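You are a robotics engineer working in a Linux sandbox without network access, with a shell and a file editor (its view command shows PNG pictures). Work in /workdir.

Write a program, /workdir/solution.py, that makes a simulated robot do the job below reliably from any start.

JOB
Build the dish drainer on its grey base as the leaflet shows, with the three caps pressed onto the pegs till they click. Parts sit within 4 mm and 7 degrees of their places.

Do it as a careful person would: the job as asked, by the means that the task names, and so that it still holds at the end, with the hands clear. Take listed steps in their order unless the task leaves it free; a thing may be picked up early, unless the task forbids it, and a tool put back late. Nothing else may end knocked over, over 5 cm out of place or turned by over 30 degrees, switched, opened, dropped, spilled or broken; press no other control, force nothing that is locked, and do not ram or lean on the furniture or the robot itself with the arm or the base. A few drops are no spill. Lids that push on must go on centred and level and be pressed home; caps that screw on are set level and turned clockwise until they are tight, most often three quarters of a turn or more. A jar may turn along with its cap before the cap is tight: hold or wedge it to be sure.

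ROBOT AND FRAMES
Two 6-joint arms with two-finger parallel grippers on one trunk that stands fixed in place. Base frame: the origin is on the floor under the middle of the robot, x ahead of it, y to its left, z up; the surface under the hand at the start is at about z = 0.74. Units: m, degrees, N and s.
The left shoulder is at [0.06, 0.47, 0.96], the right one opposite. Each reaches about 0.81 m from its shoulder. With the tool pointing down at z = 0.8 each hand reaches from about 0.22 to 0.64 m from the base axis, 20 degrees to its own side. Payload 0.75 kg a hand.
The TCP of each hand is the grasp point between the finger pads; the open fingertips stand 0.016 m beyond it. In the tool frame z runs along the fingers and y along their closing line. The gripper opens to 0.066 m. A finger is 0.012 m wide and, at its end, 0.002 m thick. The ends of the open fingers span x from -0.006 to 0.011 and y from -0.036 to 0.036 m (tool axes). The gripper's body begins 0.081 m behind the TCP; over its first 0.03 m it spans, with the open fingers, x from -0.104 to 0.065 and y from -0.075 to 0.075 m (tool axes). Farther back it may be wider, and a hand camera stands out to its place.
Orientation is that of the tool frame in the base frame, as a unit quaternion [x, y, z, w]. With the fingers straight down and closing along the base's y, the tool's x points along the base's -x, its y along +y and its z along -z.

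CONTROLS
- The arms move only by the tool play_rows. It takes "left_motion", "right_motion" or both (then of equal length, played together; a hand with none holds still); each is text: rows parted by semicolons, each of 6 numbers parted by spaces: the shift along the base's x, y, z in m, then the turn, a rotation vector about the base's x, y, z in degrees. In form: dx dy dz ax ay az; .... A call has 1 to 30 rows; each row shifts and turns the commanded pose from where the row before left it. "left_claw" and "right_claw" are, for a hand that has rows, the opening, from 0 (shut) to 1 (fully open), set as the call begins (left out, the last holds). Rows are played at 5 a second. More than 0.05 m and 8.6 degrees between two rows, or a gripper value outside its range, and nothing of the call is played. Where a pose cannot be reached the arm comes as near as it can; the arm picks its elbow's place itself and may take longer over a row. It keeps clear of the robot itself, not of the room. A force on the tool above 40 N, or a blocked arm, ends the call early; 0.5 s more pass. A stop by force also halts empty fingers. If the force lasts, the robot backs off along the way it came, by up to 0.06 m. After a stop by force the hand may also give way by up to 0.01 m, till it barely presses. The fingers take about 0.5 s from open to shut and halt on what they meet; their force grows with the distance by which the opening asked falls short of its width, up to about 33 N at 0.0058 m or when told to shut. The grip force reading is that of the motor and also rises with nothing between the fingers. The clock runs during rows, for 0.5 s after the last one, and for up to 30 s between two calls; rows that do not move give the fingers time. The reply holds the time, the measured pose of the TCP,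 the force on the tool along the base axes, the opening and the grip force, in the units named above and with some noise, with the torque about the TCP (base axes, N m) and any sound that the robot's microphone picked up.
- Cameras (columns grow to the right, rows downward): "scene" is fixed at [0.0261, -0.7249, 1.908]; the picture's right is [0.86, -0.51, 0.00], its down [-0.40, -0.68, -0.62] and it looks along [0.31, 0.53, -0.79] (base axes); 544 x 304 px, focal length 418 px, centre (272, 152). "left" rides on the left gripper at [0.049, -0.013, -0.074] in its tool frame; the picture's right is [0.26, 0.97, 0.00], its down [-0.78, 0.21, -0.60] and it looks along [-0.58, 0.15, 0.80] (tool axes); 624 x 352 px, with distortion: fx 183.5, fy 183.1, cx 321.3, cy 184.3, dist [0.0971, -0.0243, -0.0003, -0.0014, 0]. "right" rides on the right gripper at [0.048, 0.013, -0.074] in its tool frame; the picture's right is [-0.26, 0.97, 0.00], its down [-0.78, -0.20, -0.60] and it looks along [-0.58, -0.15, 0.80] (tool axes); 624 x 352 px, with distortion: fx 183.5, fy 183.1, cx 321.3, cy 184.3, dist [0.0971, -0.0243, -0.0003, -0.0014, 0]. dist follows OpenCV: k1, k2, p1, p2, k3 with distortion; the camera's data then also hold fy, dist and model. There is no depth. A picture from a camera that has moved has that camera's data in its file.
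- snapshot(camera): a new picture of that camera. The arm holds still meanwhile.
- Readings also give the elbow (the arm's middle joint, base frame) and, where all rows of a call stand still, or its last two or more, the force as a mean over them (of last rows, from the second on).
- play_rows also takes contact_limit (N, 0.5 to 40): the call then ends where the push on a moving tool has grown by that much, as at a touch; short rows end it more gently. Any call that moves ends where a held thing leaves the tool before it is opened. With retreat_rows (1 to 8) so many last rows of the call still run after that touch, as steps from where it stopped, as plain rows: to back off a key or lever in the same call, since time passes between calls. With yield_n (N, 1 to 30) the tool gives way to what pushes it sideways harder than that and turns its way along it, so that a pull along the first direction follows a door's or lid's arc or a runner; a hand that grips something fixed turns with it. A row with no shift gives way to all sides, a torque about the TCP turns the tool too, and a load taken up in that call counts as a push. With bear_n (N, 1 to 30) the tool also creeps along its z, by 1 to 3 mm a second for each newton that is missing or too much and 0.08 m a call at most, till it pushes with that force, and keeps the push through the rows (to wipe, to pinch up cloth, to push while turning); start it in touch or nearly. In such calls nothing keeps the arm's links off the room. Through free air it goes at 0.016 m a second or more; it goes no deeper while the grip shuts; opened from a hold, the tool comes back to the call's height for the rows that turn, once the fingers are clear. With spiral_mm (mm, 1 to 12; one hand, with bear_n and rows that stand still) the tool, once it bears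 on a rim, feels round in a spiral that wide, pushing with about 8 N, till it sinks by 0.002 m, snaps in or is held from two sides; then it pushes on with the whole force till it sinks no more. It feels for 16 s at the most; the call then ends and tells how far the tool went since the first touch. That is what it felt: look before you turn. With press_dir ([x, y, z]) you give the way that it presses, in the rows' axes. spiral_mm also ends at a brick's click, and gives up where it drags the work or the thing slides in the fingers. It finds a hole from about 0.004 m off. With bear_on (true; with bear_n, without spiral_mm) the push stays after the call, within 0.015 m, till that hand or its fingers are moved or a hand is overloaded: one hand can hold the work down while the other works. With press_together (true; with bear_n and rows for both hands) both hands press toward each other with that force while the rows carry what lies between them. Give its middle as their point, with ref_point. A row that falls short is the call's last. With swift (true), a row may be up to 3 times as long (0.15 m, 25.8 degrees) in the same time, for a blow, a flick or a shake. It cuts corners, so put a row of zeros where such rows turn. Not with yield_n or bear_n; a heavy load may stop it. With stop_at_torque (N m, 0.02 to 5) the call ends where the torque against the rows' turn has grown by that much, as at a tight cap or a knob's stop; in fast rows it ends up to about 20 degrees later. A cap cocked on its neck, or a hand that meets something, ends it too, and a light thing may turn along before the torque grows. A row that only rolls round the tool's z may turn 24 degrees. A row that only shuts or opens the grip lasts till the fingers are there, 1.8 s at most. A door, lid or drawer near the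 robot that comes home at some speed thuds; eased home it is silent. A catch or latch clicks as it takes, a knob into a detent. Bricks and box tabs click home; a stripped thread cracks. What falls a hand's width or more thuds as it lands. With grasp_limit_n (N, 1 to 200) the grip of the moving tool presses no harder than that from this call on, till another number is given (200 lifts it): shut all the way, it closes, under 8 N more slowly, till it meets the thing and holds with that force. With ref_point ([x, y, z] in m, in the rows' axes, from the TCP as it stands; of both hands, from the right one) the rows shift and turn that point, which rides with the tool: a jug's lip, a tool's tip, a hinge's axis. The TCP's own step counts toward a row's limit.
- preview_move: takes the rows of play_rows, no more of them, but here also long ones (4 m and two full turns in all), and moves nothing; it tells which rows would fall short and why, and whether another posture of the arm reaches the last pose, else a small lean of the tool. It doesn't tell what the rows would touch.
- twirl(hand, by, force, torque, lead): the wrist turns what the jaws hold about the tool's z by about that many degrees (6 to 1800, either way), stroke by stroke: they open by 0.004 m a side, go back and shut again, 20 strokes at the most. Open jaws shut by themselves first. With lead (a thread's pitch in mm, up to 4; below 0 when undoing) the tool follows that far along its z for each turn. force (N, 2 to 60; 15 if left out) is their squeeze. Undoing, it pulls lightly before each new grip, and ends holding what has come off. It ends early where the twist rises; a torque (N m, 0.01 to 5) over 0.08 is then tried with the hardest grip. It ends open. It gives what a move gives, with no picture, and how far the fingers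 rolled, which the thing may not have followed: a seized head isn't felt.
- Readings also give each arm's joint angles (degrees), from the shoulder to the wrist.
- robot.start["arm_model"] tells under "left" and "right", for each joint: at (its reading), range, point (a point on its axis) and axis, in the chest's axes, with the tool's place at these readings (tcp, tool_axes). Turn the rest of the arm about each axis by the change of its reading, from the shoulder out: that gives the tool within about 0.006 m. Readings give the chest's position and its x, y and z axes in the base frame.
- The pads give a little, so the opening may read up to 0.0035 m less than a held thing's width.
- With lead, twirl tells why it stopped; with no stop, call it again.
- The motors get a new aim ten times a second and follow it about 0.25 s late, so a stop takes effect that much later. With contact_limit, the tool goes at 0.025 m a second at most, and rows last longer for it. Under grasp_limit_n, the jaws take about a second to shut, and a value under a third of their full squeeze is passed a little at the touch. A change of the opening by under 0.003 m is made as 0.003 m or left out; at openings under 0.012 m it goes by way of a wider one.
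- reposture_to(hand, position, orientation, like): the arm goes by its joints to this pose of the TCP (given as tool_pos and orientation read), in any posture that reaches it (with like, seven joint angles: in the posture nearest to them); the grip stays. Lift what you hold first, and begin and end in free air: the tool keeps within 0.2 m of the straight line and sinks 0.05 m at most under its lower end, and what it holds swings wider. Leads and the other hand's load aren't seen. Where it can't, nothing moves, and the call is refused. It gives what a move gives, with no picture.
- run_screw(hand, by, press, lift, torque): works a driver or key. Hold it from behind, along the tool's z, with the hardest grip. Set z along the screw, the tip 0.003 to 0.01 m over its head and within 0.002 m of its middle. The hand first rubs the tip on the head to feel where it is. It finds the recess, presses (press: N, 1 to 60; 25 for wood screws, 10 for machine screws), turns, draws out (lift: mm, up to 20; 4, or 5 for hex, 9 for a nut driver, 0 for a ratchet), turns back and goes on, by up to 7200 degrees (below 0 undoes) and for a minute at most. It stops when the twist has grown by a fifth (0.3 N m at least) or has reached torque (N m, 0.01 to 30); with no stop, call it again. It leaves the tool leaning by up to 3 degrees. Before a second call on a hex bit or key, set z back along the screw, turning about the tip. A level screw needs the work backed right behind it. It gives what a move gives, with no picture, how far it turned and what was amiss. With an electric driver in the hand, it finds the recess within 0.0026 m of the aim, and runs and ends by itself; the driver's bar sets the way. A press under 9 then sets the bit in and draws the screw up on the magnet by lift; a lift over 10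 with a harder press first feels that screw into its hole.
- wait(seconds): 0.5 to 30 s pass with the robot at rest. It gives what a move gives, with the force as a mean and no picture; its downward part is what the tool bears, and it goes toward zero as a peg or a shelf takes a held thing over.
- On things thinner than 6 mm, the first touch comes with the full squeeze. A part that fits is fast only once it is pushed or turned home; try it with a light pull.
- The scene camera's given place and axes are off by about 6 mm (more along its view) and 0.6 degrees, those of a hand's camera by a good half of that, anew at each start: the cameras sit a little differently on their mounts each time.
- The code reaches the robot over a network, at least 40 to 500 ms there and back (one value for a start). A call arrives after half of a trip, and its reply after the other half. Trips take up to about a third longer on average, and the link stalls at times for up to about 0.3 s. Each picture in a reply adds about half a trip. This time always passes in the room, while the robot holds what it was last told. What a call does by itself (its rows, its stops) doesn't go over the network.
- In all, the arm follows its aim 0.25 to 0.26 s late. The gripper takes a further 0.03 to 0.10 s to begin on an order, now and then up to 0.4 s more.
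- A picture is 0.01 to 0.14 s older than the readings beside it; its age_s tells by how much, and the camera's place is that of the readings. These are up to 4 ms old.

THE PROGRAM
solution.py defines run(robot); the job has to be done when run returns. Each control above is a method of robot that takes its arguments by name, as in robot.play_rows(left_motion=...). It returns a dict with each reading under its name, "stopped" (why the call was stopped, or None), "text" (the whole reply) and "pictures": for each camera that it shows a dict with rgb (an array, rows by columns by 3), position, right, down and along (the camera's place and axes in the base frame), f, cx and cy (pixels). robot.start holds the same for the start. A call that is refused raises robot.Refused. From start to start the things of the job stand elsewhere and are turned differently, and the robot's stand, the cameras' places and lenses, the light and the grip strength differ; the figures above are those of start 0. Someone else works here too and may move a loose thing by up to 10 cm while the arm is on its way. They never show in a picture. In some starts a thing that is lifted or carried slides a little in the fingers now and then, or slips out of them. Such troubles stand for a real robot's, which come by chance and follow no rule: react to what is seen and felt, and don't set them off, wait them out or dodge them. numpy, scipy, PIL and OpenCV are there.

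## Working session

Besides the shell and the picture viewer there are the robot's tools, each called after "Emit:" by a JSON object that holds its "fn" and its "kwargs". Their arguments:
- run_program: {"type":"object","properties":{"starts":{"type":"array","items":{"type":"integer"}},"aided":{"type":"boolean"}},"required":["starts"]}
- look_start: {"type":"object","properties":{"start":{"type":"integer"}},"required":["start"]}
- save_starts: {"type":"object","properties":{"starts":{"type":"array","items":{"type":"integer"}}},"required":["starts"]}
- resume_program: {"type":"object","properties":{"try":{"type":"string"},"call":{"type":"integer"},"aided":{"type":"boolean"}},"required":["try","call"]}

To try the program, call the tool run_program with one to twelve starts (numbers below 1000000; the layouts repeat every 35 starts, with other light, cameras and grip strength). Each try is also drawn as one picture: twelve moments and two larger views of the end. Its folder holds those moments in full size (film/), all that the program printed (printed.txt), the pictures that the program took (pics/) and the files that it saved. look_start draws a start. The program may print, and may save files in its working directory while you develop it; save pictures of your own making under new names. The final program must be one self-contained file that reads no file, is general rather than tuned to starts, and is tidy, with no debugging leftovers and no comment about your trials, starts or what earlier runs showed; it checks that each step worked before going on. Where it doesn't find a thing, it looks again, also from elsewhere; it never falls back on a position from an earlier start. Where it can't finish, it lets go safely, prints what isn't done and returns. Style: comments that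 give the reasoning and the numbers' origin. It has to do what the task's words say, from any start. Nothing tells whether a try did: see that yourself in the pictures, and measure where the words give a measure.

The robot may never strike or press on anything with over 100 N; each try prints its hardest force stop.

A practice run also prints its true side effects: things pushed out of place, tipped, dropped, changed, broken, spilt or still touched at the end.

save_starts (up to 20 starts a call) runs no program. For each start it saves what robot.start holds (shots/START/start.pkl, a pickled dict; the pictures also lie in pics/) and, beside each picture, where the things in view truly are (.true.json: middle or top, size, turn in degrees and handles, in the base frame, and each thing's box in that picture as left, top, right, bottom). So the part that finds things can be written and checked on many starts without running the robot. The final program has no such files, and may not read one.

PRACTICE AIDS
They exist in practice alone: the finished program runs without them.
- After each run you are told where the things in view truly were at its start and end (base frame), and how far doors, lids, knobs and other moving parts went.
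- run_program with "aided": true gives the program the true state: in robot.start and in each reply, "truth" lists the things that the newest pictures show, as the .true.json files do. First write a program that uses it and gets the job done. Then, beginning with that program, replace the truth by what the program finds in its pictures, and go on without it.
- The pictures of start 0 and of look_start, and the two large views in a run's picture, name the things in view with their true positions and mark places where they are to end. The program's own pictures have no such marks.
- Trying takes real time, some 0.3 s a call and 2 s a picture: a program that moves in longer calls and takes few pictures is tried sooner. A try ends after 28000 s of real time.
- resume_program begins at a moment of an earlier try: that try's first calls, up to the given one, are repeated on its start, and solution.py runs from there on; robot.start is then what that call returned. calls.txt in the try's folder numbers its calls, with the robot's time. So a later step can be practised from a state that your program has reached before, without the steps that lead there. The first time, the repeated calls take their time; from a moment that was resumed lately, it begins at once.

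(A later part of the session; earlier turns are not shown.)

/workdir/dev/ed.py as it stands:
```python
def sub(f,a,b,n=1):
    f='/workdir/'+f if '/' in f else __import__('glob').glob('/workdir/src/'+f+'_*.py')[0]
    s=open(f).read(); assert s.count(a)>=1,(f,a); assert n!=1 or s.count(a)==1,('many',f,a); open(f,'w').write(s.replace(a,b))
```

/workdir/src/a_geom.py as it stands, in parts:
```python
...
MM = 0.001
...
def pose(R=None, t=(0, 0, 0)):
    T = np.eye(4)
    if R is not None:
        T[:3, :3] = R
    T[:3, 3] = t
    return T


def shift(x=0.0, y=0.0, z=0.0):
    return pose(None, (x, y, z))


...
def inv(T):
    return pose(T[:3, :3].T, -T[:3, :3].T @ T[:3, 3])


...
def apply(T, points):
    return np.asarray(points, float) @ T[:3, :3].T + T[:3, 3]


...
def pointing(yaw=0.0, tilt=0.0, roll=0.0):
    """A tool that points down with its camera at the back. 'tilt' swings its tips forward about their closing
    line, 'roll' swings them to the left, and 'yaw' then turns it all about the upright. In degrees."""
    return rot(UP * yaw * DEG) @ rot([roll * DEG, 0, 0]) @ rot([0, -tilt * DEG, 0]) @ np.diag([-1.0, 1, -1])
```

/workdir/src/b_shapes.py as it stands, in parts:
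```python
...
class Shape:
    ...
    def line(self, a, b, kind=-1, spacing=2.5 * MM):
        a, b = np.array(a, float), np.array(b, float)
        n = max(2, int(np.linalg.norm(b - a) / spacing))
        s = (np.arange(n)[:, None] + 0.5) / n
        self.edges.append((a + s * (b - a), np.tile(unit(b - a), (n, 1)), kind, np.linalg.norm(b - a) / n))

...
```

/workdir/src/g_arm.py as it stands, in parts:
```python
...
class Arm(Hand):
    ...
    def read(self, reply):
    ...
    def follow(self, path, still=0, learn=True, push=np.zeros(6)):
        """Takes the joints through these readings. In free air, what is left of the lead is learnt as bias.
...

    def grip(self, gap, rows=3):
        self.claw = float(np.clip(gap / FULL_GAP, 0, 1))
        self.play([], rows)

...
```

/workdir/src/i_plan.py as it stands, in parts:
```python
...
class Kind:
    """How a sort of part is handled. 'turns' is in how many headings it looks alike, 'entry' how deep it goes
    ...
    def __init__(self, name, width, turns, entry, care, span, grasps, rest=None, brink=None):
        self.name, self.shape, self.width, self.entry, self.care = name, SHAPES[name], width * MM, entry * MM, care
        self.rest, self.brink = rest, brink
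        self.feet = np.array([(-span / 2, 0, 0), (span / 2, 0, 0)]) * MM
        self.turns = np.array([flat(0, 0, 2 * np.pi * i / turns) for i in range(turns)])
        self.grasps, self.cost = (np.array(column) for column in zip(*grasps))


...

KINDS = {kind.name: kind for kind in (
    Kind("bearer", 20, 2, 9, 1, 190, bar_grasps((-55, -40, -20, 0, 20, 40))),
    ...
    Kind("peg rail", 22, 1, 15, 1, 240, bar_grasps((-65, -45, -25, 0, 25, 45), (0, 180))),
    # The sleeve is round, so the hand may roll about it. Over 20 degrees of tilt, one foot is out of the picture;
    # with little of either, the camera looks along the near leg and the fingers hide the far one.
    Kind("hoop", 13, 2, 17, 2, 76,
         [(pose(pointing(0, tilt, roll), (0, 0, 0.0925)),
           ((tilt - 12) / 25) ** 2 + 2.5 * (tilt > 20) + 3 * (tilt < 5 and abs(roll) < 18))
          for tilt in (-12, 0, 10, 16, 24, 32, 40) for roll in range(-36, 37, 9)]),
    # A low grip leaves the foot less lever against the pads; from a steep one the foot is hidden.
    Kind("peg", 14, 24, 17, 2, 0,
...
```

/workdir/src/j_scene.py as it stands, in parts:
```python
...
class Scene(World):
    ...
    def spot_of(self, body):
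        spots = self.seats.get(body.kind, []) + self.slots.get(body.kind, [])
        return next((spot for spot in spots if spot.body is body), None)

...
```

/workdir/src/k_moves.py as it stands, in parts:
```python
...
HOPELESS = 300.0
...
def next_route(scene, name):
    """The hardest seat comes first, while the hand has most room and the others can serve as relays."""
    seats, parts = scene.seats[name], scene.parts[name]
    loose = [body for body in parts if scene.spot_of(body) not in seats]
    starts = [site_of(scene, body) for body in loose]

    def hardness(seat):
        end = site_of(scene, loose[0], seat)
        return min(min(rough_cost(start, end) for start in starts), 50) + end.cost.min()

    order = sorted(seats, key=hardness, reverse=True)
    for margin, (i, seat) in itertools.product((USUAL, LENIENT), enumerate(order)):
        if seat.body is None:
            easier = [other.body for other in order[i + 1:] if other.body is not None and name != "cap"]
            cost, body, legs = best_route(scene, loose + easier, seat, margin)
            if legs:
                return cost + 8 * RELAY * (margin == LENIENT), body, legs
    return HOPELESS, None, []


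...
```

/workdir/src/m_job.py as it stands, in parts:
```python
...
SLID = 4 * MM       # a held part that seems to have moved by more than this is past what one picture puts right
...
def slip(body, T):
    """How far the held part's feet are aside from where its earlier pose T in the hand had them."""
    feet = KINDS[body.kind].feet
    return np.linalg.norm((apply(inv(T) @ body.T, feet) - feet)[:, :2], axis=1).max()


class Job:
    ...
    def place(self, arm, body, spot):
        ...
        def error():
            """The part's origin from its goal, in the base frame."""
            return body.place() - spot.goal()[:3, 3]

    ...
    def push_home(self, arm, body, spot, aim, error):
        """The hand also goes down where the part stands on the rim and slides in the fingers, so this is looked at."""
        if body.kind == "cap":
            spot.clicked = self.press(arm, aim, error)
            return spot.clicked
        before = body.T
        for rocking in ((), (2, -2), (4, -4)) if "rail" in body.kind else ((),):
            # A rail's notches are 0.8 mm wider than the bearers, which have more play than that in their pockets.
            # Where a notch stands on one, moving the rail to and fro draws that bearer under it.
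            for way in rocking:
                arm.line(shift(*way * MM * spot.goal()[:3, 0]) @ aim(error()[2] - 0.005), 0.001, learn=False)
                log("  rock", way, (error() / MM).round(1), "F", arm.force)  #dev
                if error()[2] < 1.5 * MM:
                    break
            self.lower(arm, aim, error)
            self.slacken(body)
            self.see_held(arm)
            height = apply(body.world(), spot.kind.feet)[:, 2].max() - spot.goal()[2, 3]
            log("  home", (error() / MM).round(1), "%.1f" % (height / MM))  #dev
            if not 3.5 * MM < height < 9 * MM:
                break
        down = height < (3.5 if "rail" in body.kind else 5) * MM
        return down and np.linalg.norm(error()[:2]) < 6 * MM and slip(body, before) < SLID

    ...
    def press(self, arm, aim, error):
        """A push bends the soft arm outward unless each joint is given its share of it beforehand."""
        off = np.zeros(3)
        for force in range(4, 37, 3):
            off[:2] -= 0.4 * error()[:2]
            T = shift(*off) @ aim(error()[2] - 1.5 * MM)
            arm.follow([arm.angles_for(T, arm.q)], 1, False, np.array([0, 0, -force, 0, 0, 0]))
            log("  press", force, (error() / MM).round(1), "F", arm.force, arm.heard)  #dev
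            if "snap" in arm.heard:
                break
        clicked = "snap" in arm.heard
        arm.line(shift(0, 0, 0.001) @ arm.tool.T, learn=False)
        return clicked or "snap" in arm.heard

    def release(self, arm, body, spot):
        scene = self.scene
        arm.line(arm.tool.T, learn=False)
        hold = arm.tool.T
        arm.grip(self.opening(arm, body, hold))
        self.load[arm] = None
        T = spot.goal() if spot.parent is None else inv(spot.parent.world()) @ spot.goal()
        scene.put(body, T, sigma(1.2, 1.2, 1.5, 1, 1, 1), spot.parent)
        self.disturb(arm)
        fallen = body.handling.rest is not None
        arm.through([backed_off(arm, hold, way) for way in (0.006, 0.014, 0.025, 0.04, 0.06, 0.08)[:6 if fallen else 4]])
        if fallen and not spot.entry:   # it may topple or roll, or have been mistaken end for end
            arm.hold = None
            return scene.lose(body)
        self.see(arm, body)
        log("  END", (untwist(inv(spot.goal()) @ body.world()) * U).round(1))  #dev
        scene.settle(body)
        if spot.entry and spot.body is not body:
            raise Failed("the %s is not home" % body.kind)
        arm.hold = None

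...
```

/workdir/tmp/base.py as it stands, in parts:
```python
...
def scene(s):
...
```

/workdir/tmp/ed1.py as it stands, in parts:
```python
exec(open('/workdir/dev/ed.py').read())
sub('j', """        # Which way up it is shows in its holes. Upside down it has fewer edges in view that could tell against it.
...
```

View /workdir/tmp/m.jpg

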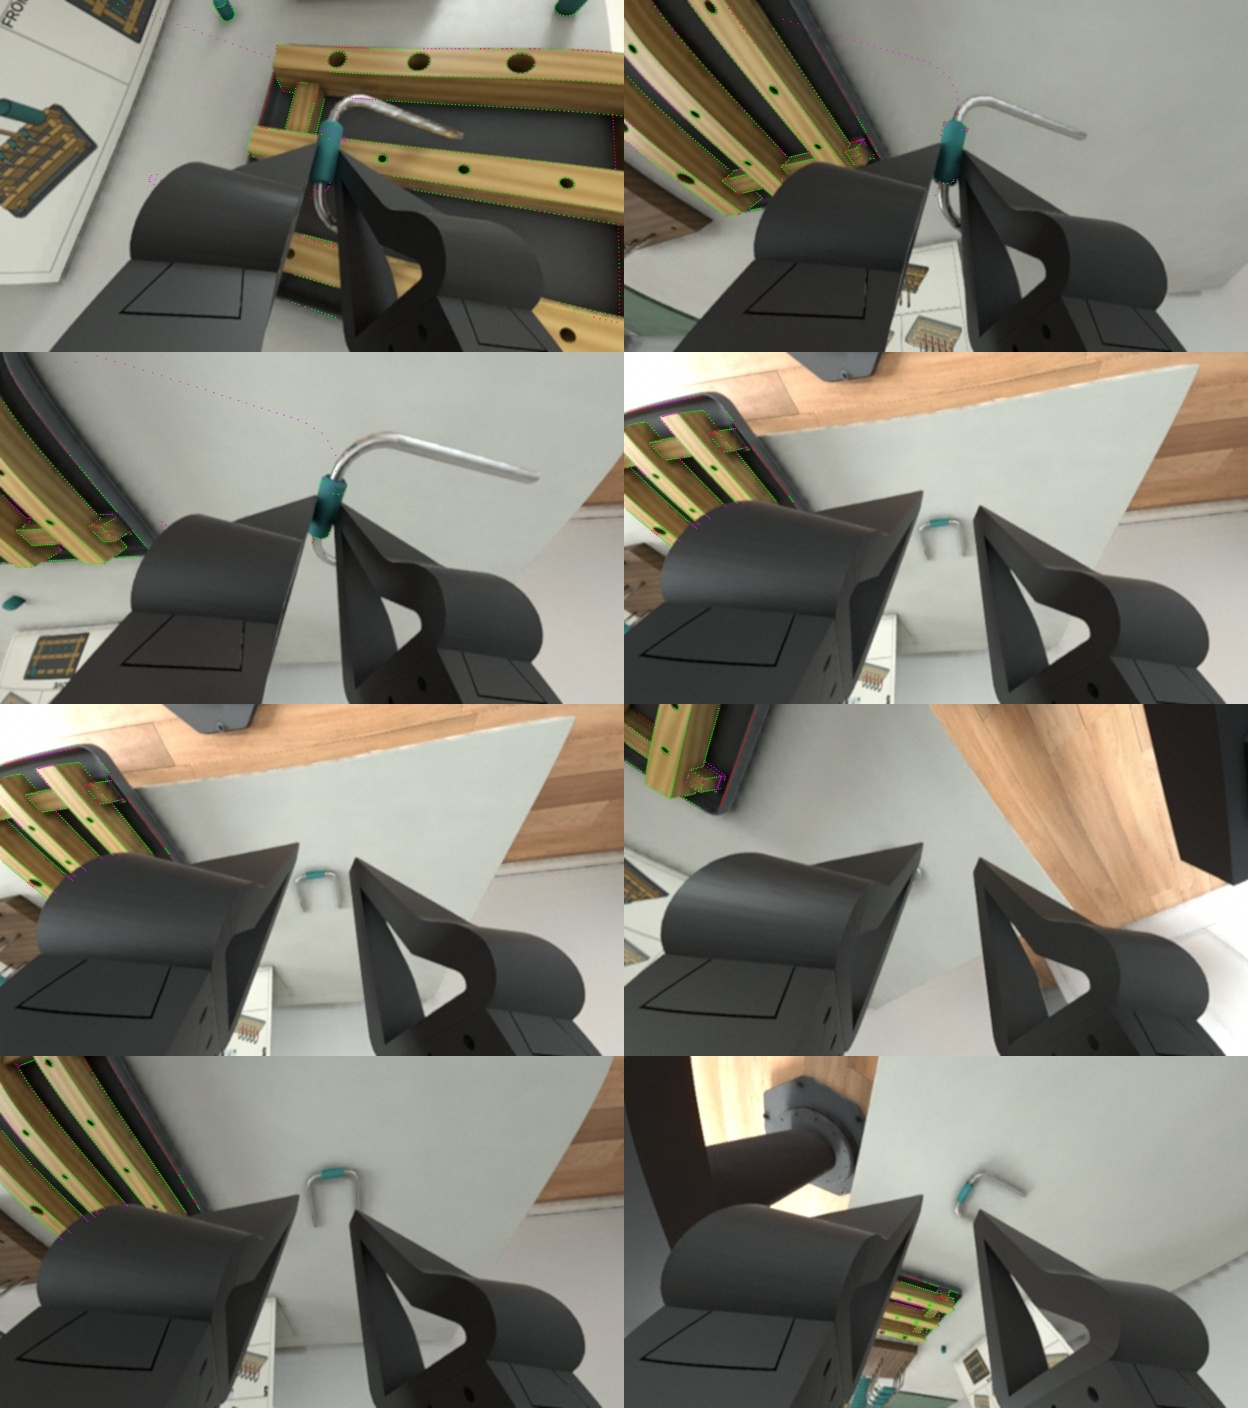

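```bash
cd /workdir; export OMP_NUM_THREADS=1; cat >> tmp/q2.py <<'E'
print()
H=np.array([1 if c['hand']=='right' else -1 for c in rows if c['R'] is not None])
out2=[]
for c in rows:
    if c['R'] is None or '153' in c['run']: continue
    R=c['R']; ax=np.cross(R[:,1],[0,0,1]); ax/=np.linalg.norm(ax); z=R[:,2]
    if ax@R[:,0]>0: ax=-ax
    side=np.cross([0,0,1],ax)
    out2.append((np.degrees(np.arcsin(z@ax)),np.degrees(np.arctan2(z@side,-z[2]))*(1 if c['hand']=='right' else -1),c['pl'],c['reach']))
A=np.array(out2)
for tl,th in ((-20,5),(5,13),(13,20),(20,28),(28,50)):
    print('tilt',tl,th)
    for lo,hi in ((-50,-31),(-31,-22),(-22,-13),(-13,-4),(-4,4),(4,13),(13,22),(22,31),(31,50)):
        s=(A[:,0]>=tl)&(A[:,0]<th)&(A[:,1]>=lo)&(A[:,1]<hi)
        if s.any(): print('   roll',lo,hi,s.sum(),'mean %.1f'%A[s,2].mean(),sorted(A[s,2].astype(int).tolist())[::-1][:12])
E
python3 tmp/q2.py | sed -n '/^tilt/,$p'; sed -n 804,852p runs/049_start176/log.txt | cut -c1-160 | paste - - | cut -c1-130; cat src/h_find.py | sed -n 130,245p
```

```text
tilt -20 5
   roll -31 -22 4 mean 1.2 [2, 1, 1, 1]
   roll -22 -13 2 mean 1.5 [2, 1]
   roll -4 4 8 mean 1.1 [2, 1, 1, 1, 1, 1, 1, 1]
   roll 4 13 2 mean 1.0 [1, 1]
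   roll 13 22 1 mean 1.0 [1]
   roll 22 31 2 mean 1.0 [1, 1]
tilt 5 13
   roll -50 -31 2 mean 3.5 [6, 1]
   roll -31 -22 1 mean 1.0 [1]
   roll -13 -4 2 mean 1.5 [2, 1]
   roll -4 4 37 mean 1.2 [3, 2, 2, 2, 2, 1, 1, 1, 1, 1, 1, 1]
   roll 4 13 24 mean 1.0 [2, 1, 1, 1, 1, 1, 1, 1, 1, 1, 1, 1]
   roll 13 22 33 mean 1.2 [2, 2, 2, 2, 2, 1, 1, 1, 1, 1, 1, 1]
   roll 22 31 24 mean 1.2 [2, 2, 2, 2, 2, 1, 1, 1, 1, 1, 1, 1]
   roll 31 50 11 mean 1.3 [3, 2, 1, 1, 1, 1, 1, 1, 1, 1, 1]
tilt 13 20
   roll -50 -31 2 mean 7.0 [9, 5]
   roll -31 -22 10 mean 1.8 [4, 3, 2, 2, 2, 1, 1, 1, 1, 1]
   roll -22 -13 11 mean 2.2 [9, 5, 2, 1, 1, 1, 1, 1, 1, 1, 1]
   roll -13 -4 8 mean 1.2 [2, 2, 1, 1, 1, 1, 1, 1]
   roll -4 4 11 mean 1.0 [1, 1, 1, 1, 1, 1, 1, 1, 1, 1, 1]
   roll 4 13 26 mean 1.2 [3, 2, 2, 1, 1, 1, 1, 1, 1, 1, 1, 1]
   roll 13 22 16 mean 1.2 [4, 2, 1, 1, 1, 1, 1, 1, 1, 1, 1, 1]
   roll 22 31 15 mean 1.3 [3, 2, 2, 2, 1, 1, 1, 1, 1, 1, 1, 1]
   roll 31 50 7 mean 1.6 [3, 3, 1, 1, 1, 1, 1]
tilt 20 28
   roll -50 -31 3 mean 8.3 [21, 3, 1]
   roll -31 -22 1 mean 2.0 [2]
   roll -22 -13 5 mean 1.0 [1, 1, 1, 1, 1]
   roll 13 22 3 mean 1.7 [2, 2, 1]
   roll 22 31 3 mean 1.7 [3, 1, 1]
   roll 31 50 4 mean 1.0 [1, 1, 1, 1]
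tilt 28 50
   roll -31 -22 6 mean 1.5 [2, 2, 2, 1, 1, 1]
   roll -22 -13 4 mean 1.8 [2, 2, 2, 1]
   roll -13 -4 1 mean 1.0 [1]
   roll 31 50 1 mean 1.0 [1]
951 SEARCH close ('hoop', array([0.389, 0.333, 0.743]))	960    see [-0.1 -0.4 0.] tray
960    see [0.2 -0.2 0.] tray	960    see [-0.1 0. 0.] tray
960    CARRIER tray 23 of 60 -> 44 [4.2 -2.4 0. 0. 0. -0.6]	960    see [0. 0. 0.] tray
960 CK search t None	960 clues [(0.68, [0.438, 0.31, 0.826])]
960 confirm hoop [0.438 0.31  0.825]: 69 0.55 colour 0.99	960    holes 0.00 up -0.85
960 confirm hoop [0.454 0.311 0.831]: 67 0.55 colour 0.99	960    holes 0.00 up -0.92
960 confirm hoop [0.469 0.31  0.835]: 68 0.55 colour 0.99	960    holes 0.00 up -0.96
960 confirm hoop [0.485 0.312 0.836]: 69 0.58 colour 0.99	960    holes 0.00 up -0.97
960 confirm hoop [0.501 0.313 0.834]: 76 0.63 colour 0.99	960    holes 0.00 up -0.95
960 confirm hoop [0.516 0.316 0.83]: 81 0.66 colour 0.99	960    holes 0.00 up -0.90
960 confirm hoop [0.53  0.318 0.823]: 83 0.60 colour 0.99	960    holes 0.00 up -0.82
960 confirm hoop [0.542 0.321 0.814]: 82 0.60 colour 0.99	960    holes 0.00 up -0.72
960 confirm hoop [0.553 0.325 0.802]: 83 0.62 colour 0.99	960    holes 0.00 up -0.60
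960 confirm hoop [0.561 0.328 0.789]: 86 0.62 colour 0.99	960    holes 0.00 up -0.46
960 confirm hoop [0.567 0.332 0.775]: 84 0.57 colour 0.99	960    holes 0.00 up -0.30
960 confirm hoop [0.571 0.336 0.76]: 86 0.59 colour 0.99	960    holes 0.00 up -0.14
960 confirm hoop [0.571 0.341 0.744]: 81 0.57 colour 0.99	960    holes 0.00 up 0.03
960 confirm hoop [0.389 0.326 0.75]: 82 0.42 colour 0.99	960    holes 0.00 up -0.03
960 confirm hoop [0.391 0.322 0.766]: 83 0.47 colour 0.99	960    holes 0.00 up -0.20
960 confirm hoop [0.396 0.319 0.78]: 81 0.46 colour 0.99	960    holes 0.00 up -0.37
960 confirm hoop [0.403 0.316 0.794]: 79 0.49 colour 0.99	960    holes 0.00 up -0.51
960 confirm hoop [0.413 0.314 0.807]: 77 0.50 colour 0.99	960    holes 0.00 up -0.65
960 confirm hoop [0.425 0.312 0.817]: 71 0.52 colour 0.99	960    holes 0.00 up -0.76
960   found hoop [0.516 0.316 0.83] False up -0.90	960 righting hoop 300 0 6 273
960 righting hoop 300 0 6 273	
    views = []
    for picture in pictures:
        world.pose_hands(picture)
        views.append((picture, inv(picture.hand.camera.world()), cv2.GaussianBlur(picture.light, (0, 0), 1)))
    world.pose_hands()

    def agreement(x, yaw):
        """How well the pictures agree in the best stretch of the print's width, and the pose for that."""
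        T, details, counts = flat(x, tray[1], yaw, TABLE_Z) @ pose(rot([0, 30 * DEG, 0])), [], -1
        for picture, C, light in views:
            uv, seen = picture.look_up(apply(C @ T, points))
            value = cv2.remap(light, uv, None, cv2.INTER_LINEAR)
            details.append(np.clip(value - cv2.GaussianBlur(value, (0, 0), 4), -0.3, 0.3) * seen)
            counts = counts + seen
        shared = (np.sum(details, 0) ** 2 - np.square(details).sum(0)) / np.maximum(counts * (counts + 1), 2)
        stretches = np.convolve(shared.sum(1), np.ones(50), "same")
        return stretches.max(), x, yaw, T @ shift(0.05, points[stretches.argmax(), 0, 1], 0)

    best = (0, tray[0] + 0.225, 0.0)
    for step, count in ((1, 7), (0.3, 2)):
        best = max((agreement(best[1] + 0.015 * step * i, best[2] + 5 * DEG * step * j)
                    for i in range(-count, count + 1) for j in range(-3, 4)), key=lambda option: option[0])
    return best[3]


def best_views(world, pictures, body, count):
    """The pictures that show most of the body."""
    shown = []
    for picture in pictures:
        world.pose_hands(picture)
        C = picture.hand.camera.world()
        X = apply(inv(C) @ body.world(), body.shape.P)
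        uv, inside = picture.project(X)
        inside[inside] = picture.free[tuple(uv[inside, ::-1].astype(int).T)]
        shown.append(inside.mean() * (C[2, 3] - TABLE_Z) / (X * X).sum(1).mean())
    world.pose_hands()
    return [pictures[i] for i in np.argsort(shown)[::-1][:count] if shown[i] > 0.3 * max(shown)]


def colour_share(world, pictures, bodies):
    """Which share of what should show of the bodies has their colour; each has a vote for each picture that shows it."""
    seen = [support[body] for support in map(world.support, pictures) for body in bodies]
    shares = [share for pixels, share in seen if pixels >= 12]
    return np.mean(shares) if shares else 0.0


def hole_contrast(world, pictures, shape, T):
    """How much darker than just beside them the pictures are where a part at T would show its holes."""
    contrasts, beside = [], min(0.012, 0.75 * shape.high[0])
    for picture in pictures:
        world.pose_hands(picture)
        for hole in shape.holes:
            C = inv(T) @ picture.hand.camera.world()
            uv, inside = picture.project(apply(inv(C), hole + np.outer((0, -beside, beside), (1, 0, 0))))
            facing = unit(C[:3, 3] - hole)[2] * (1 if hole[2] else -1) > 0.15
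            if facing and inside.all() and picture.free[tuple(uv[:, ::-1].astype(int).T)].all():
                light = ndimage.map_coordinates(picture.light, uv[:, ::-1].T, order=1)
                contrasts.append(np.clip(light[1:].min() - light[0], -0.1, 0.3))
    world.pose_hands()
    return np.sum(contrasts) / (len(contrasts) + 1)


class Clues:
    """Where pictures show a part's colour that no known body explains (1), cannot tell (0) or show another (-1).
    From these a part is found that lies anyhow, as after a fall."""

    def __init__(self, world, pictures, shape):
        self.shape, self.views = shape, []
        alike = (TEAL, GLOSS, PAPER) if shape.material in (TEAL, GLOSS) else (shape.material, PAPER)
        for picture in pictures:
            depth, material, _ = (a.reshape(-1, (picture.width + 1) // 2) for a in world.render(picture))
            value = 2 * soft(picture.like[shape.material], 0.1, 0.6) - 1
            explained = picture.full_size(ndimage.binary_dilation(np.isin(material, alike))) > 0
            value = (np.where(explained, np.minimum(value, 0), value) * picture.free).astype(np.float32)
            self.views.append((picture, inv(picture.hand.camera.world()), value, np.minimum(depth, 9).astype(np.float32)))
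        world.pose_hands()

    def at(self, points, blur=0.0):
        """The mean clue for rows of points. 'blur' (px) lets a colour count from that far off."""
        total = np.zeros(points.shape[:2], np.float32)
        for picture, C, value, depth in self.views:
            X = apply(C, points)
            uv, seen = picture.look_up(X)
            if blur:
                value = cv2.GaussianBlur(cv2.dilate(value, np.ones((int(blur) | 1,) * 2, np.uint8)), (0, 0), blur / 2)
            seen &= cv2.remap(depth, uv / 2, None, cv2.INTER_NEAREST) > X[..., 2] - 0.003
            total += cv2.remap(value, uv, None, cv2.INTER_LINEAR) * seen
        return np.where(points[..., 2] < TABLE_Z - 0.002, -1, total / len(self.views))

    def peaks(self, low, high, count=3):
        """The likeliest places between two corners of the table, up to the drainer's height."""
        plane, heights = Plane(low, high, 0.005), TABLE_Z + np.arange(0.006, 0.13, 0.005)
        clues = np.stack([self.at(np.dstack([plane.xy, np.full(plane.size, z)])) for z in heights], -1)
        clues = ndimage.gaussian_filter(np.maximum(clues, 0), 0.7, mode="nearest")
        peaks = np.argwhere((clues == ndimage.maximum_filter(clues, 9)) & (clues > 0.08))
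        peaks = peaks[np.argsort(-clues[tuple(peaks.T)])[:count]]
        return [np.r_[plane.xy[i, j], heights[k]] for i, j, k in peaks]

    def best_pose(self, place):
        """Breeds poses that touch the place till the part's skin lies on its colour in all pictures.
        Returns the best with its mean clue."""
        random, skin = np.random.default_rng(0), self.shape.skin()
        middle = skin.mean(0)
        skin = skin - middle
        size = np.linalg.norm(skin, axis=1).max()
        turns = Rotation.random(3000, random)
        places = place - turns.apply(skin[random.integers(len(skin), size=len(turns))])
        for step, blur in zip(np.geomspace(0.1 * size + 0.003, 0.0005, 10), (9, 7, 5, 5, 3, 3, 0, 0, 0, 0)):
            score = self.at(places[:, None] + skin @ turns.as_matrix().swapaxes(1, 2), blur).mean(1)
            order = np.argsort(-score)
            best = score[order[0]], pose(turns[order[0]].as_matrix(), places[order[0]]) @ shift(*-middle)
            parents = order[np.arange(600) % 30]
            noise = step * random.normal(size=(2, 600, 3)) * (np.arange(600) >= 30)[:, None]
            levers = np.sqrt((skin ** 2).sum(1).mean() - (skin ** 2).mean(0))
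            turns, places = turns[parents] * Rotation.from_rotvec(0.7 * noise[0] / levers), places[parents] + noise[1]
        return best
```

```bash
cd /workdir; export OMP_NUM_THREADS=1; grep -n "HANDS =" -A2 src/*.py; grep -n "def pointing" -A8 src/a_geom.py; grep -n "def agreement" -A14 src/f_world.py; grep -n "def lose\|def forget" -A10 src/f_world.py; grep -n "kind.cost\|\.cost\b" src/*.py | grep -i kind; head -30 src/a_geom.py; grep -h EXAMINE runs/04[4-9]*/log.txt | awk '{k=$3; v=$4; if ($4=="rail") {k=k" rail"; v=$5}; a[k]=a[k]" "v} END {for (k in a) print k":"a[k]}' | cut -c1-900; cat > tmp/q3.py <<'E'
from sv import *
for hand,s in (('right',1),):
    p=np.array([0.048,0.013,-0.074]); M=np.array([[-0.26,0.97,0],[-0.78,-0.2,-0.6],[-0.58,-0.15,0.8]])
    for tilt in (-12,0,10,16,24,32,40):
        row=[]
        for roll in range(-36,37,9):
            G=pose(pointing(0,tilt,roll),(0,0,0.0925))
            f=(apply(inv(G),[(-.038,0,0),(.038,0,0)])-p)@M.T
            xy=f[:,:2]/f[:,2:]; r2=(xy**2).sum(1); v=184.3+183.1*xy[:,1]*(1+0.0971*r2-0.0243*r2**2)
            R=G[:3,:3]; ax=np.cross(R[:,1],[0,0,1]); ax/=np.linalg.norm(ax); z=R[:,2]
            if ax@R[:,0]>0: ax=-ax
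            side=np.cross([0,0,1],ax)
            row.append('%4.0f(%3.0f)'%(v.min(),np.degrees(np.arctan2(z@side,-z[2]))))
        print(tilt,*row)
E
python3 tmp/q3.py
```

```text
src/a_geom.py:22:HANDS = ("left", "right")
src/a_geom.py-23-
src/a_geom.py-24-
81:def pointing(yaw=0.0, tilt=0.0, roll=0.0):
82-    """A tool that points down with its camera at the back. 'tilt' swings its tips forward about their closing
83-    line, 'roll' swings them to the left, and 'yaw' then turns it all about the upright. In degrees."""
84-    return rot(UP * yaw * DEG) @ rot([roll * DEG, 0, 0]) @ rot([0, -tilt * DEG, 0]) @ np.diag([-1.0, 1, -1])
203:    def agreement(self, picture, body):
204-        """Edge points speak for the body's pose where they lie within some 0.7 px of a clear edge, else against it."""
205-        outline = self.outline(picture, [body])
206-        if len(outline.P) < 3:
207-            return 0.0
208-        outline.match(2)
209-        near = np.exp(-(outline.offset / 0.7) ** 2) * np.minimum(outline.strength / 0.3, 1)
210-        return (outline.weight * ~outline.creases()) @ (near - 0.25)
211-
212-    def foresee(self, picture, body, T):
213-        """The covariance that a held body would be left with after a picture like this one from the tool pose T."""
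214-        picture.hand.tool.T = T
215-        outline = Outline(picture, picture.hand.camera, [body], self.bodies)
216-        outline.locate()
217-        J = outline.jacobian({body: 0})
62:    def forget_slack(self):
63-        """The slack holds for one neighbourhood: it fades over 0.15 m or 40 degrees."""
64-        way = untwist(inv(self.last_seen) @ self.tool.T)
65-        keep = np.exp(-np.linalg.norm(way[:3]) / 0.15 - np.linalg.norm(way[3:]) / (40 * DEG) - 0.03)
66-        self.slack.T = twist(keep * untwist(self.slack.T))
67-        self.world.loosen(self.slack, self.SLACK * np.sqrt(1 - keep ** 2), keep)
68-        self.last_seen = self.tool.T
69-
70-
71-class World:
72-    """'bodies' are the things whose place is known; 'scenery' only stands in the way of hands and eyes."""
--
100:    def forget(self, node):
101-        self.bodies = [body for body in self.bodies if node not in body.chain()]
102-
103-    def turn_round(self, node):
104-        """Takes the other end of a symmetric thing for its front."""
105-        b, signs = self.block(node), np.array([-1, -1, 1, -1, -1, 1])
106-        node.T = node.T @ flat(0, 0, np.pi)
107-        self.P[b] *= signs[:, None]
108-        self.P[:, b] *= signs
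109-
110-    def spread(self, node):
src/i_plan.py:190:        self.cost = np.array([strain(arm, self.holds, kind.care if seated else 1.0, margin == LENIENT) for arm in self.arms])
src/i_plan.py:218:                return self.cost[a, turn, grasp], self.kind.turns[turn]
src/i_plan.py:227:    grasping = np.tile(kind.cost, len(start.arms))
src/i_plan.py:241:            legs.insert(0, (source, to, *divmod(hold, len(kind.cost))))
src/i_plan.py:246:            return totals[last], [(start.arms[a], kind.turns[sites[source].cost[a, :, grasp].argmin()] @ kind.grasps[grasp],
src/k_moves.py:77:    return (start.cost.min(1) + end.cost.min(1) + start.kind.cost).min()
src/k_moves.py:147:        alone = [np.array([(site.cost.min(1) + kind.cost).min() for site in sites]) for sites in (starts[name], ends)]
"""Builds the dish drainer: bearers, rails, hoops, pegs, caps and cup, in the leaflet's order.

The parts fit within a millimetre, while the arms' readings are off by several and their joints are soft. So the
program keeps one estimate of all the parts and of both arms' errors, and improves it with every picture from the
hands' cameras by fitting the parts' edges. Each pick and each seating is steered by that estimate and then looked at.
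What is not where it should be is searched for, and the job goes on from what is found.
"""
import contextlib
import functools
import itertools

import cv2
import numpy as np
from scipy import ndimage
from scipy.optimize import linear_sum_assignment
from scipy.spatial import ConvexHull
from scipy.spatial.transform import Rotation

MM = 0.001
DEG = np.pi / 180
UP = np.array([0.0, 0.0, 1.0])
HANDS = ("left", "right")


# ----------------------------------------------------------------------------
# Poses are 4 x 4 matrices; a twist is (shift, rotation vector).
# ----------------------------------------------------------------------------
def pose(R=None, t=(0, 0, 0)):
    T = np.eye(4)
    if R is not None:
cap: 7.1
hoop rail: 23.1
hoop: 8.3 10.6 11.6 7.0 6.5 7.4 7.0 8.5 8.8 8.2 8.7 7.5 6.2 6.5 6.8 5.8 8.1 8.1 8.9 10.8 9.8 16.5 16.1 15.3 15.0 11.2 10.6 10.4 11.0 11.7 11.5 6.3 15.4 15.3 16.2 15.3 14.4 14.9 16.2 16.6 16.9 17.0 17.1 17.8 15.5 15.1 17.2 14.8 9.4 14.1 13.2 16.0 12.3 12.1 12.1 14.6 13.6 12.5 16.5 11.6 6.6 7.1 6.0 6.6 6.0 6.2 9.0 8.3 9.1 8.5 8.9 8.9 8.1 7.4 6.3 8.5 9.3 0.5 3.2
peg: 15.1 12.8 12.8 13.3 15.6 15.0 12.8 15.1 -5.2 -4.2 -4.9 -2.8 -1.9 -1.4 -1.8 -0.9 -1.6 -1.8 -1.5 -1.7 -1.1 -1.8 -2.2 -1.5 -1.5 -1.3 -1.6 -1.1 -1.6 -1.8 -1.2 -1.6 -1.1 -0.7 -1.9 -1.9 -2.1 -0.9 18.0
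peg rail: 15.1 18.6
-12   69(-36)   76(-27)   82(-18)   87( -9)   92(  0)   97(  9)  101( 18)  106( 27)  110( 36)
0   38(-36)   45(-27)   52(-18)   58( -9)   64(  0)   70(  9)   76( 18)   82( 27)   88( 36)
10    8(-36)   15(-27)   22(-18)   29( -9)   36(  0)   44(  9)   51( 18)   60( 27)   68( 36)
16  -13(-36)   -6(-27)    1(-18)    9( -9)   17(  0)   26(  9)   35( 18)   45( 27)   56( 36)
24  -44(-36)  -38(-27)  -31(-18)  -22( -9)  -12(  0)   -2(  9)   10( 18)   23( 27)   37( 36)
32  -80(-36)  -76(-27)  -69(-18)  -59( -9)  -47(  0)  -33(  9)  -18( 18)   -1( 27)   18( 36)
40 -120(-36) -119(-27) -113(-18) -102( -9)  -88(  0)  -71(  9)  -50( 18)  -28( 27)   -3( 36)
```

```bash
cd /workdir; cat > tmp/ed50.py <<'E'
exec(open('/workdir/dev/ed.py').read())
# relax
sub('g', '''    def grip(self, gap, rows=3):''', '''    def relax(self):
        """Takes the command to the middle of the joints' play, where the tool neither pushes on nor creeps back."""
        self.side = np.zeros(6)
        self.follow([self.q], learn=False)

    def grip(self, gap, rows=3):''')
sub('m', '''        arm.line(shift(0, 0, 0.001) @ arm.tool.T, learn=False)
        return clicked''', '''        arm.relax()     # no higher: the peg would come out of its hole with the cap
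        return clicked''')
sub('m', '''        arm.line(arm.tool.T, learn=False)
        hold = arm.tool.T
        arm.grip(self.opening''', '''        arm.relax()
        hold = arm.tool.T
        arm.grip(self.opening''')
# push_home
sub('m', '''        return down and np.linalg.norm(error()[:2]) < 6 * MM and slip(body, before) < SLID''',
'''        # A part that has turned in the fingers may have gone down beside its place. If it is right at it, it stays:
        # drawn out askew, it would jam in its hole and take the rail along.
        return down and np.linalg.norm(error()[:2]) < (6 if slip(body, before) < SLID else 3) * MM''')
# per-hand costs
sub('i', '''        self.grasps, self.cost = (np.array(column) for column in zip(*grasps))''',
'''        self.grasps = np.array([G for G, _ in grasps])
        self.cost = np.array([cost * np.ones(2) for _, cost in grasps]).T     # for the left hand and for the right''')
sub('i', '''KINDS = {kind.name''', '''def hoop_grasps():
    """The sleeve is round, so the hand may roll about it. With little tilt and little roll the camera looks along
    the near leg and the fingers hide the far one. With much tilt the near foot is out of the picture, sooner on the
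    side where the camera sits; the more roll, the farther that foot then swings aside unseen if the hoop turns."""
    grasps = []
    for tilt, roll in itertools.product((-12, 0, 10, 16, 24, 32, 40), range(-36, 37, 9)):
        unseen = tilt + np.array([roll, -roll]) / 3.6 > 19.5
        cost = ((tilt - 12) / 25) ** 2 + 3 * (tilt < 5 and abs(roll) < 18) + unseen * (2.5 + (roll / 13) ** 2)
        grasps.append((pose(pointing(0, tilt, roll), (0, 0, 0.0925)), cost))
    return grasps


KINDS = {kind.name''')
sub('i', '''    # The sleeve is round, so the hand may roll about it. Over 20 degrees of tilt, one foot is out of the picture;
    # with little of either, the camera looks along the near leg and the fingers hide the far one.
    Kind("hoop", 13, 2, 17, 2, 76,
         [(pose(pointing(0, tilt, roll), (0, 0, 0.0925)),
           ((tilt - 12) / 25) ** 2 + 2.5 * (tilt > 20) + 3 * (tilt < 5 and abs(roll) < 18))
          for tilt in (-12, 0, 10, 16, 24, 32, 40) for roll in range(-36, 37, 9)]),
''', '''    Kind("hoop", 13, 2, 17, 2, 76, hoop_grasps()),
''')
sub('i', '''    grasping = np.tile(kind.cost, len(start.arms))''', '''    grasping = kind.cost.ravel()''')
sub('i', '''divmod(hold, len(kind.cost))''', '''divmod(hold, len(kind.grasps))''')
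# next_route
sub('k', '''    loose = [body for body in parts if scene.spot_of(body) not in seats]
''', '''    loose = [body for body in parts if scene.spot_of(body) not in seats and not body.fallen()]
    if not loose:
        return HOPELESS, None, []
''')
E
python3 tmp/ed50.py; grep -n "class Node" -A32 src/*.py | cut -d- -f3- | head -50; grep -n "handling" src/*.py | cut -c1-150
```

```text
src/d_fit.py:6:class Node:
    """A pose under a parent node (None: the base frame), with the shape of a part or none."""

    def __init__(self, name, T, parent=None, kind=None):
        self.name, self.T, self.parent, self.kind = name, T, parent, kind
        self.doubts, self.quality, self.handling = 0, 0.0, KINDS.get(kind)
        self.shape = SHAPES.get(kind)

    def world(self):
        return self.T if self.parent is None else self.parent.world() @ self.T

    def chain(self):
        return [self] + ([] if self.parent is None else self.parent.chain())

    def place(self):
        return self.world()[:3, 3]

    def moved(self, value, change):
        return value @ twist(change)


class Angles(Node):
    """Six numbers in the place of a pose."""

    def moved(self, value, change):
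        return value + change


def cast(bodies, eye, rays, shrink=0.0):
    """Depth, material and number of the body that each ray (base frame) meets first."""
    depth, material, which = np.full(len(rays), np.inf), np.zeros(len(rays), int), np.full(len(rays), -1)
    for i, body in enumerate(bodies):
        T = body.world()
src/d_fit.py:11:        self.doubts, self.quality, self.handling = 0, 0.0, KINDS.get(kind)
src/i_plan.py:106:def handling(name, X):
src/j_scene.py:122:        body.handling = handling(body.kind, X)
src/j_scene.py:144:        if len(body.handling.turns) > 2:    # a round part is described with its y level, so that a grasp closes level
src/k_moves.py:25:    kind, (low, high) = body.handling, scene.table
src/k_moves.py:59:    lying = [] if body.handling.rest is None else free_spots(scene, body, lying=body.handling.rest)
src/k_moves.py:60:    if body.handling.brink is not None:
src/k_moves.py:72:    return Site(scene.hands.values(), body.handling, body.world() if spot is None else spot.goal(), obstacles,
src/k_moves.py:104:    kind, obstacles, spots = body.handling, scene.obstacles(body), stops(scene, body)
src/m_job.py:36:    return -0.0055 < arm.gap - body.handling.width < 0.004
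src/m_job.py:245:    # ---- handling ----
src/m_job.py:248:        obstacles, width = self.scene.obstacles(body), body.handling.width
src/m_job.py:283:        if body.shape.boxes and body.handling.rest is None:
src/m_job.py:506:        fallen = body.handling.rest is not None
src/m_job.py:568:            fallen = [body for body in self.scene.bodies if body.handling and body.handling.rest is not None]
```

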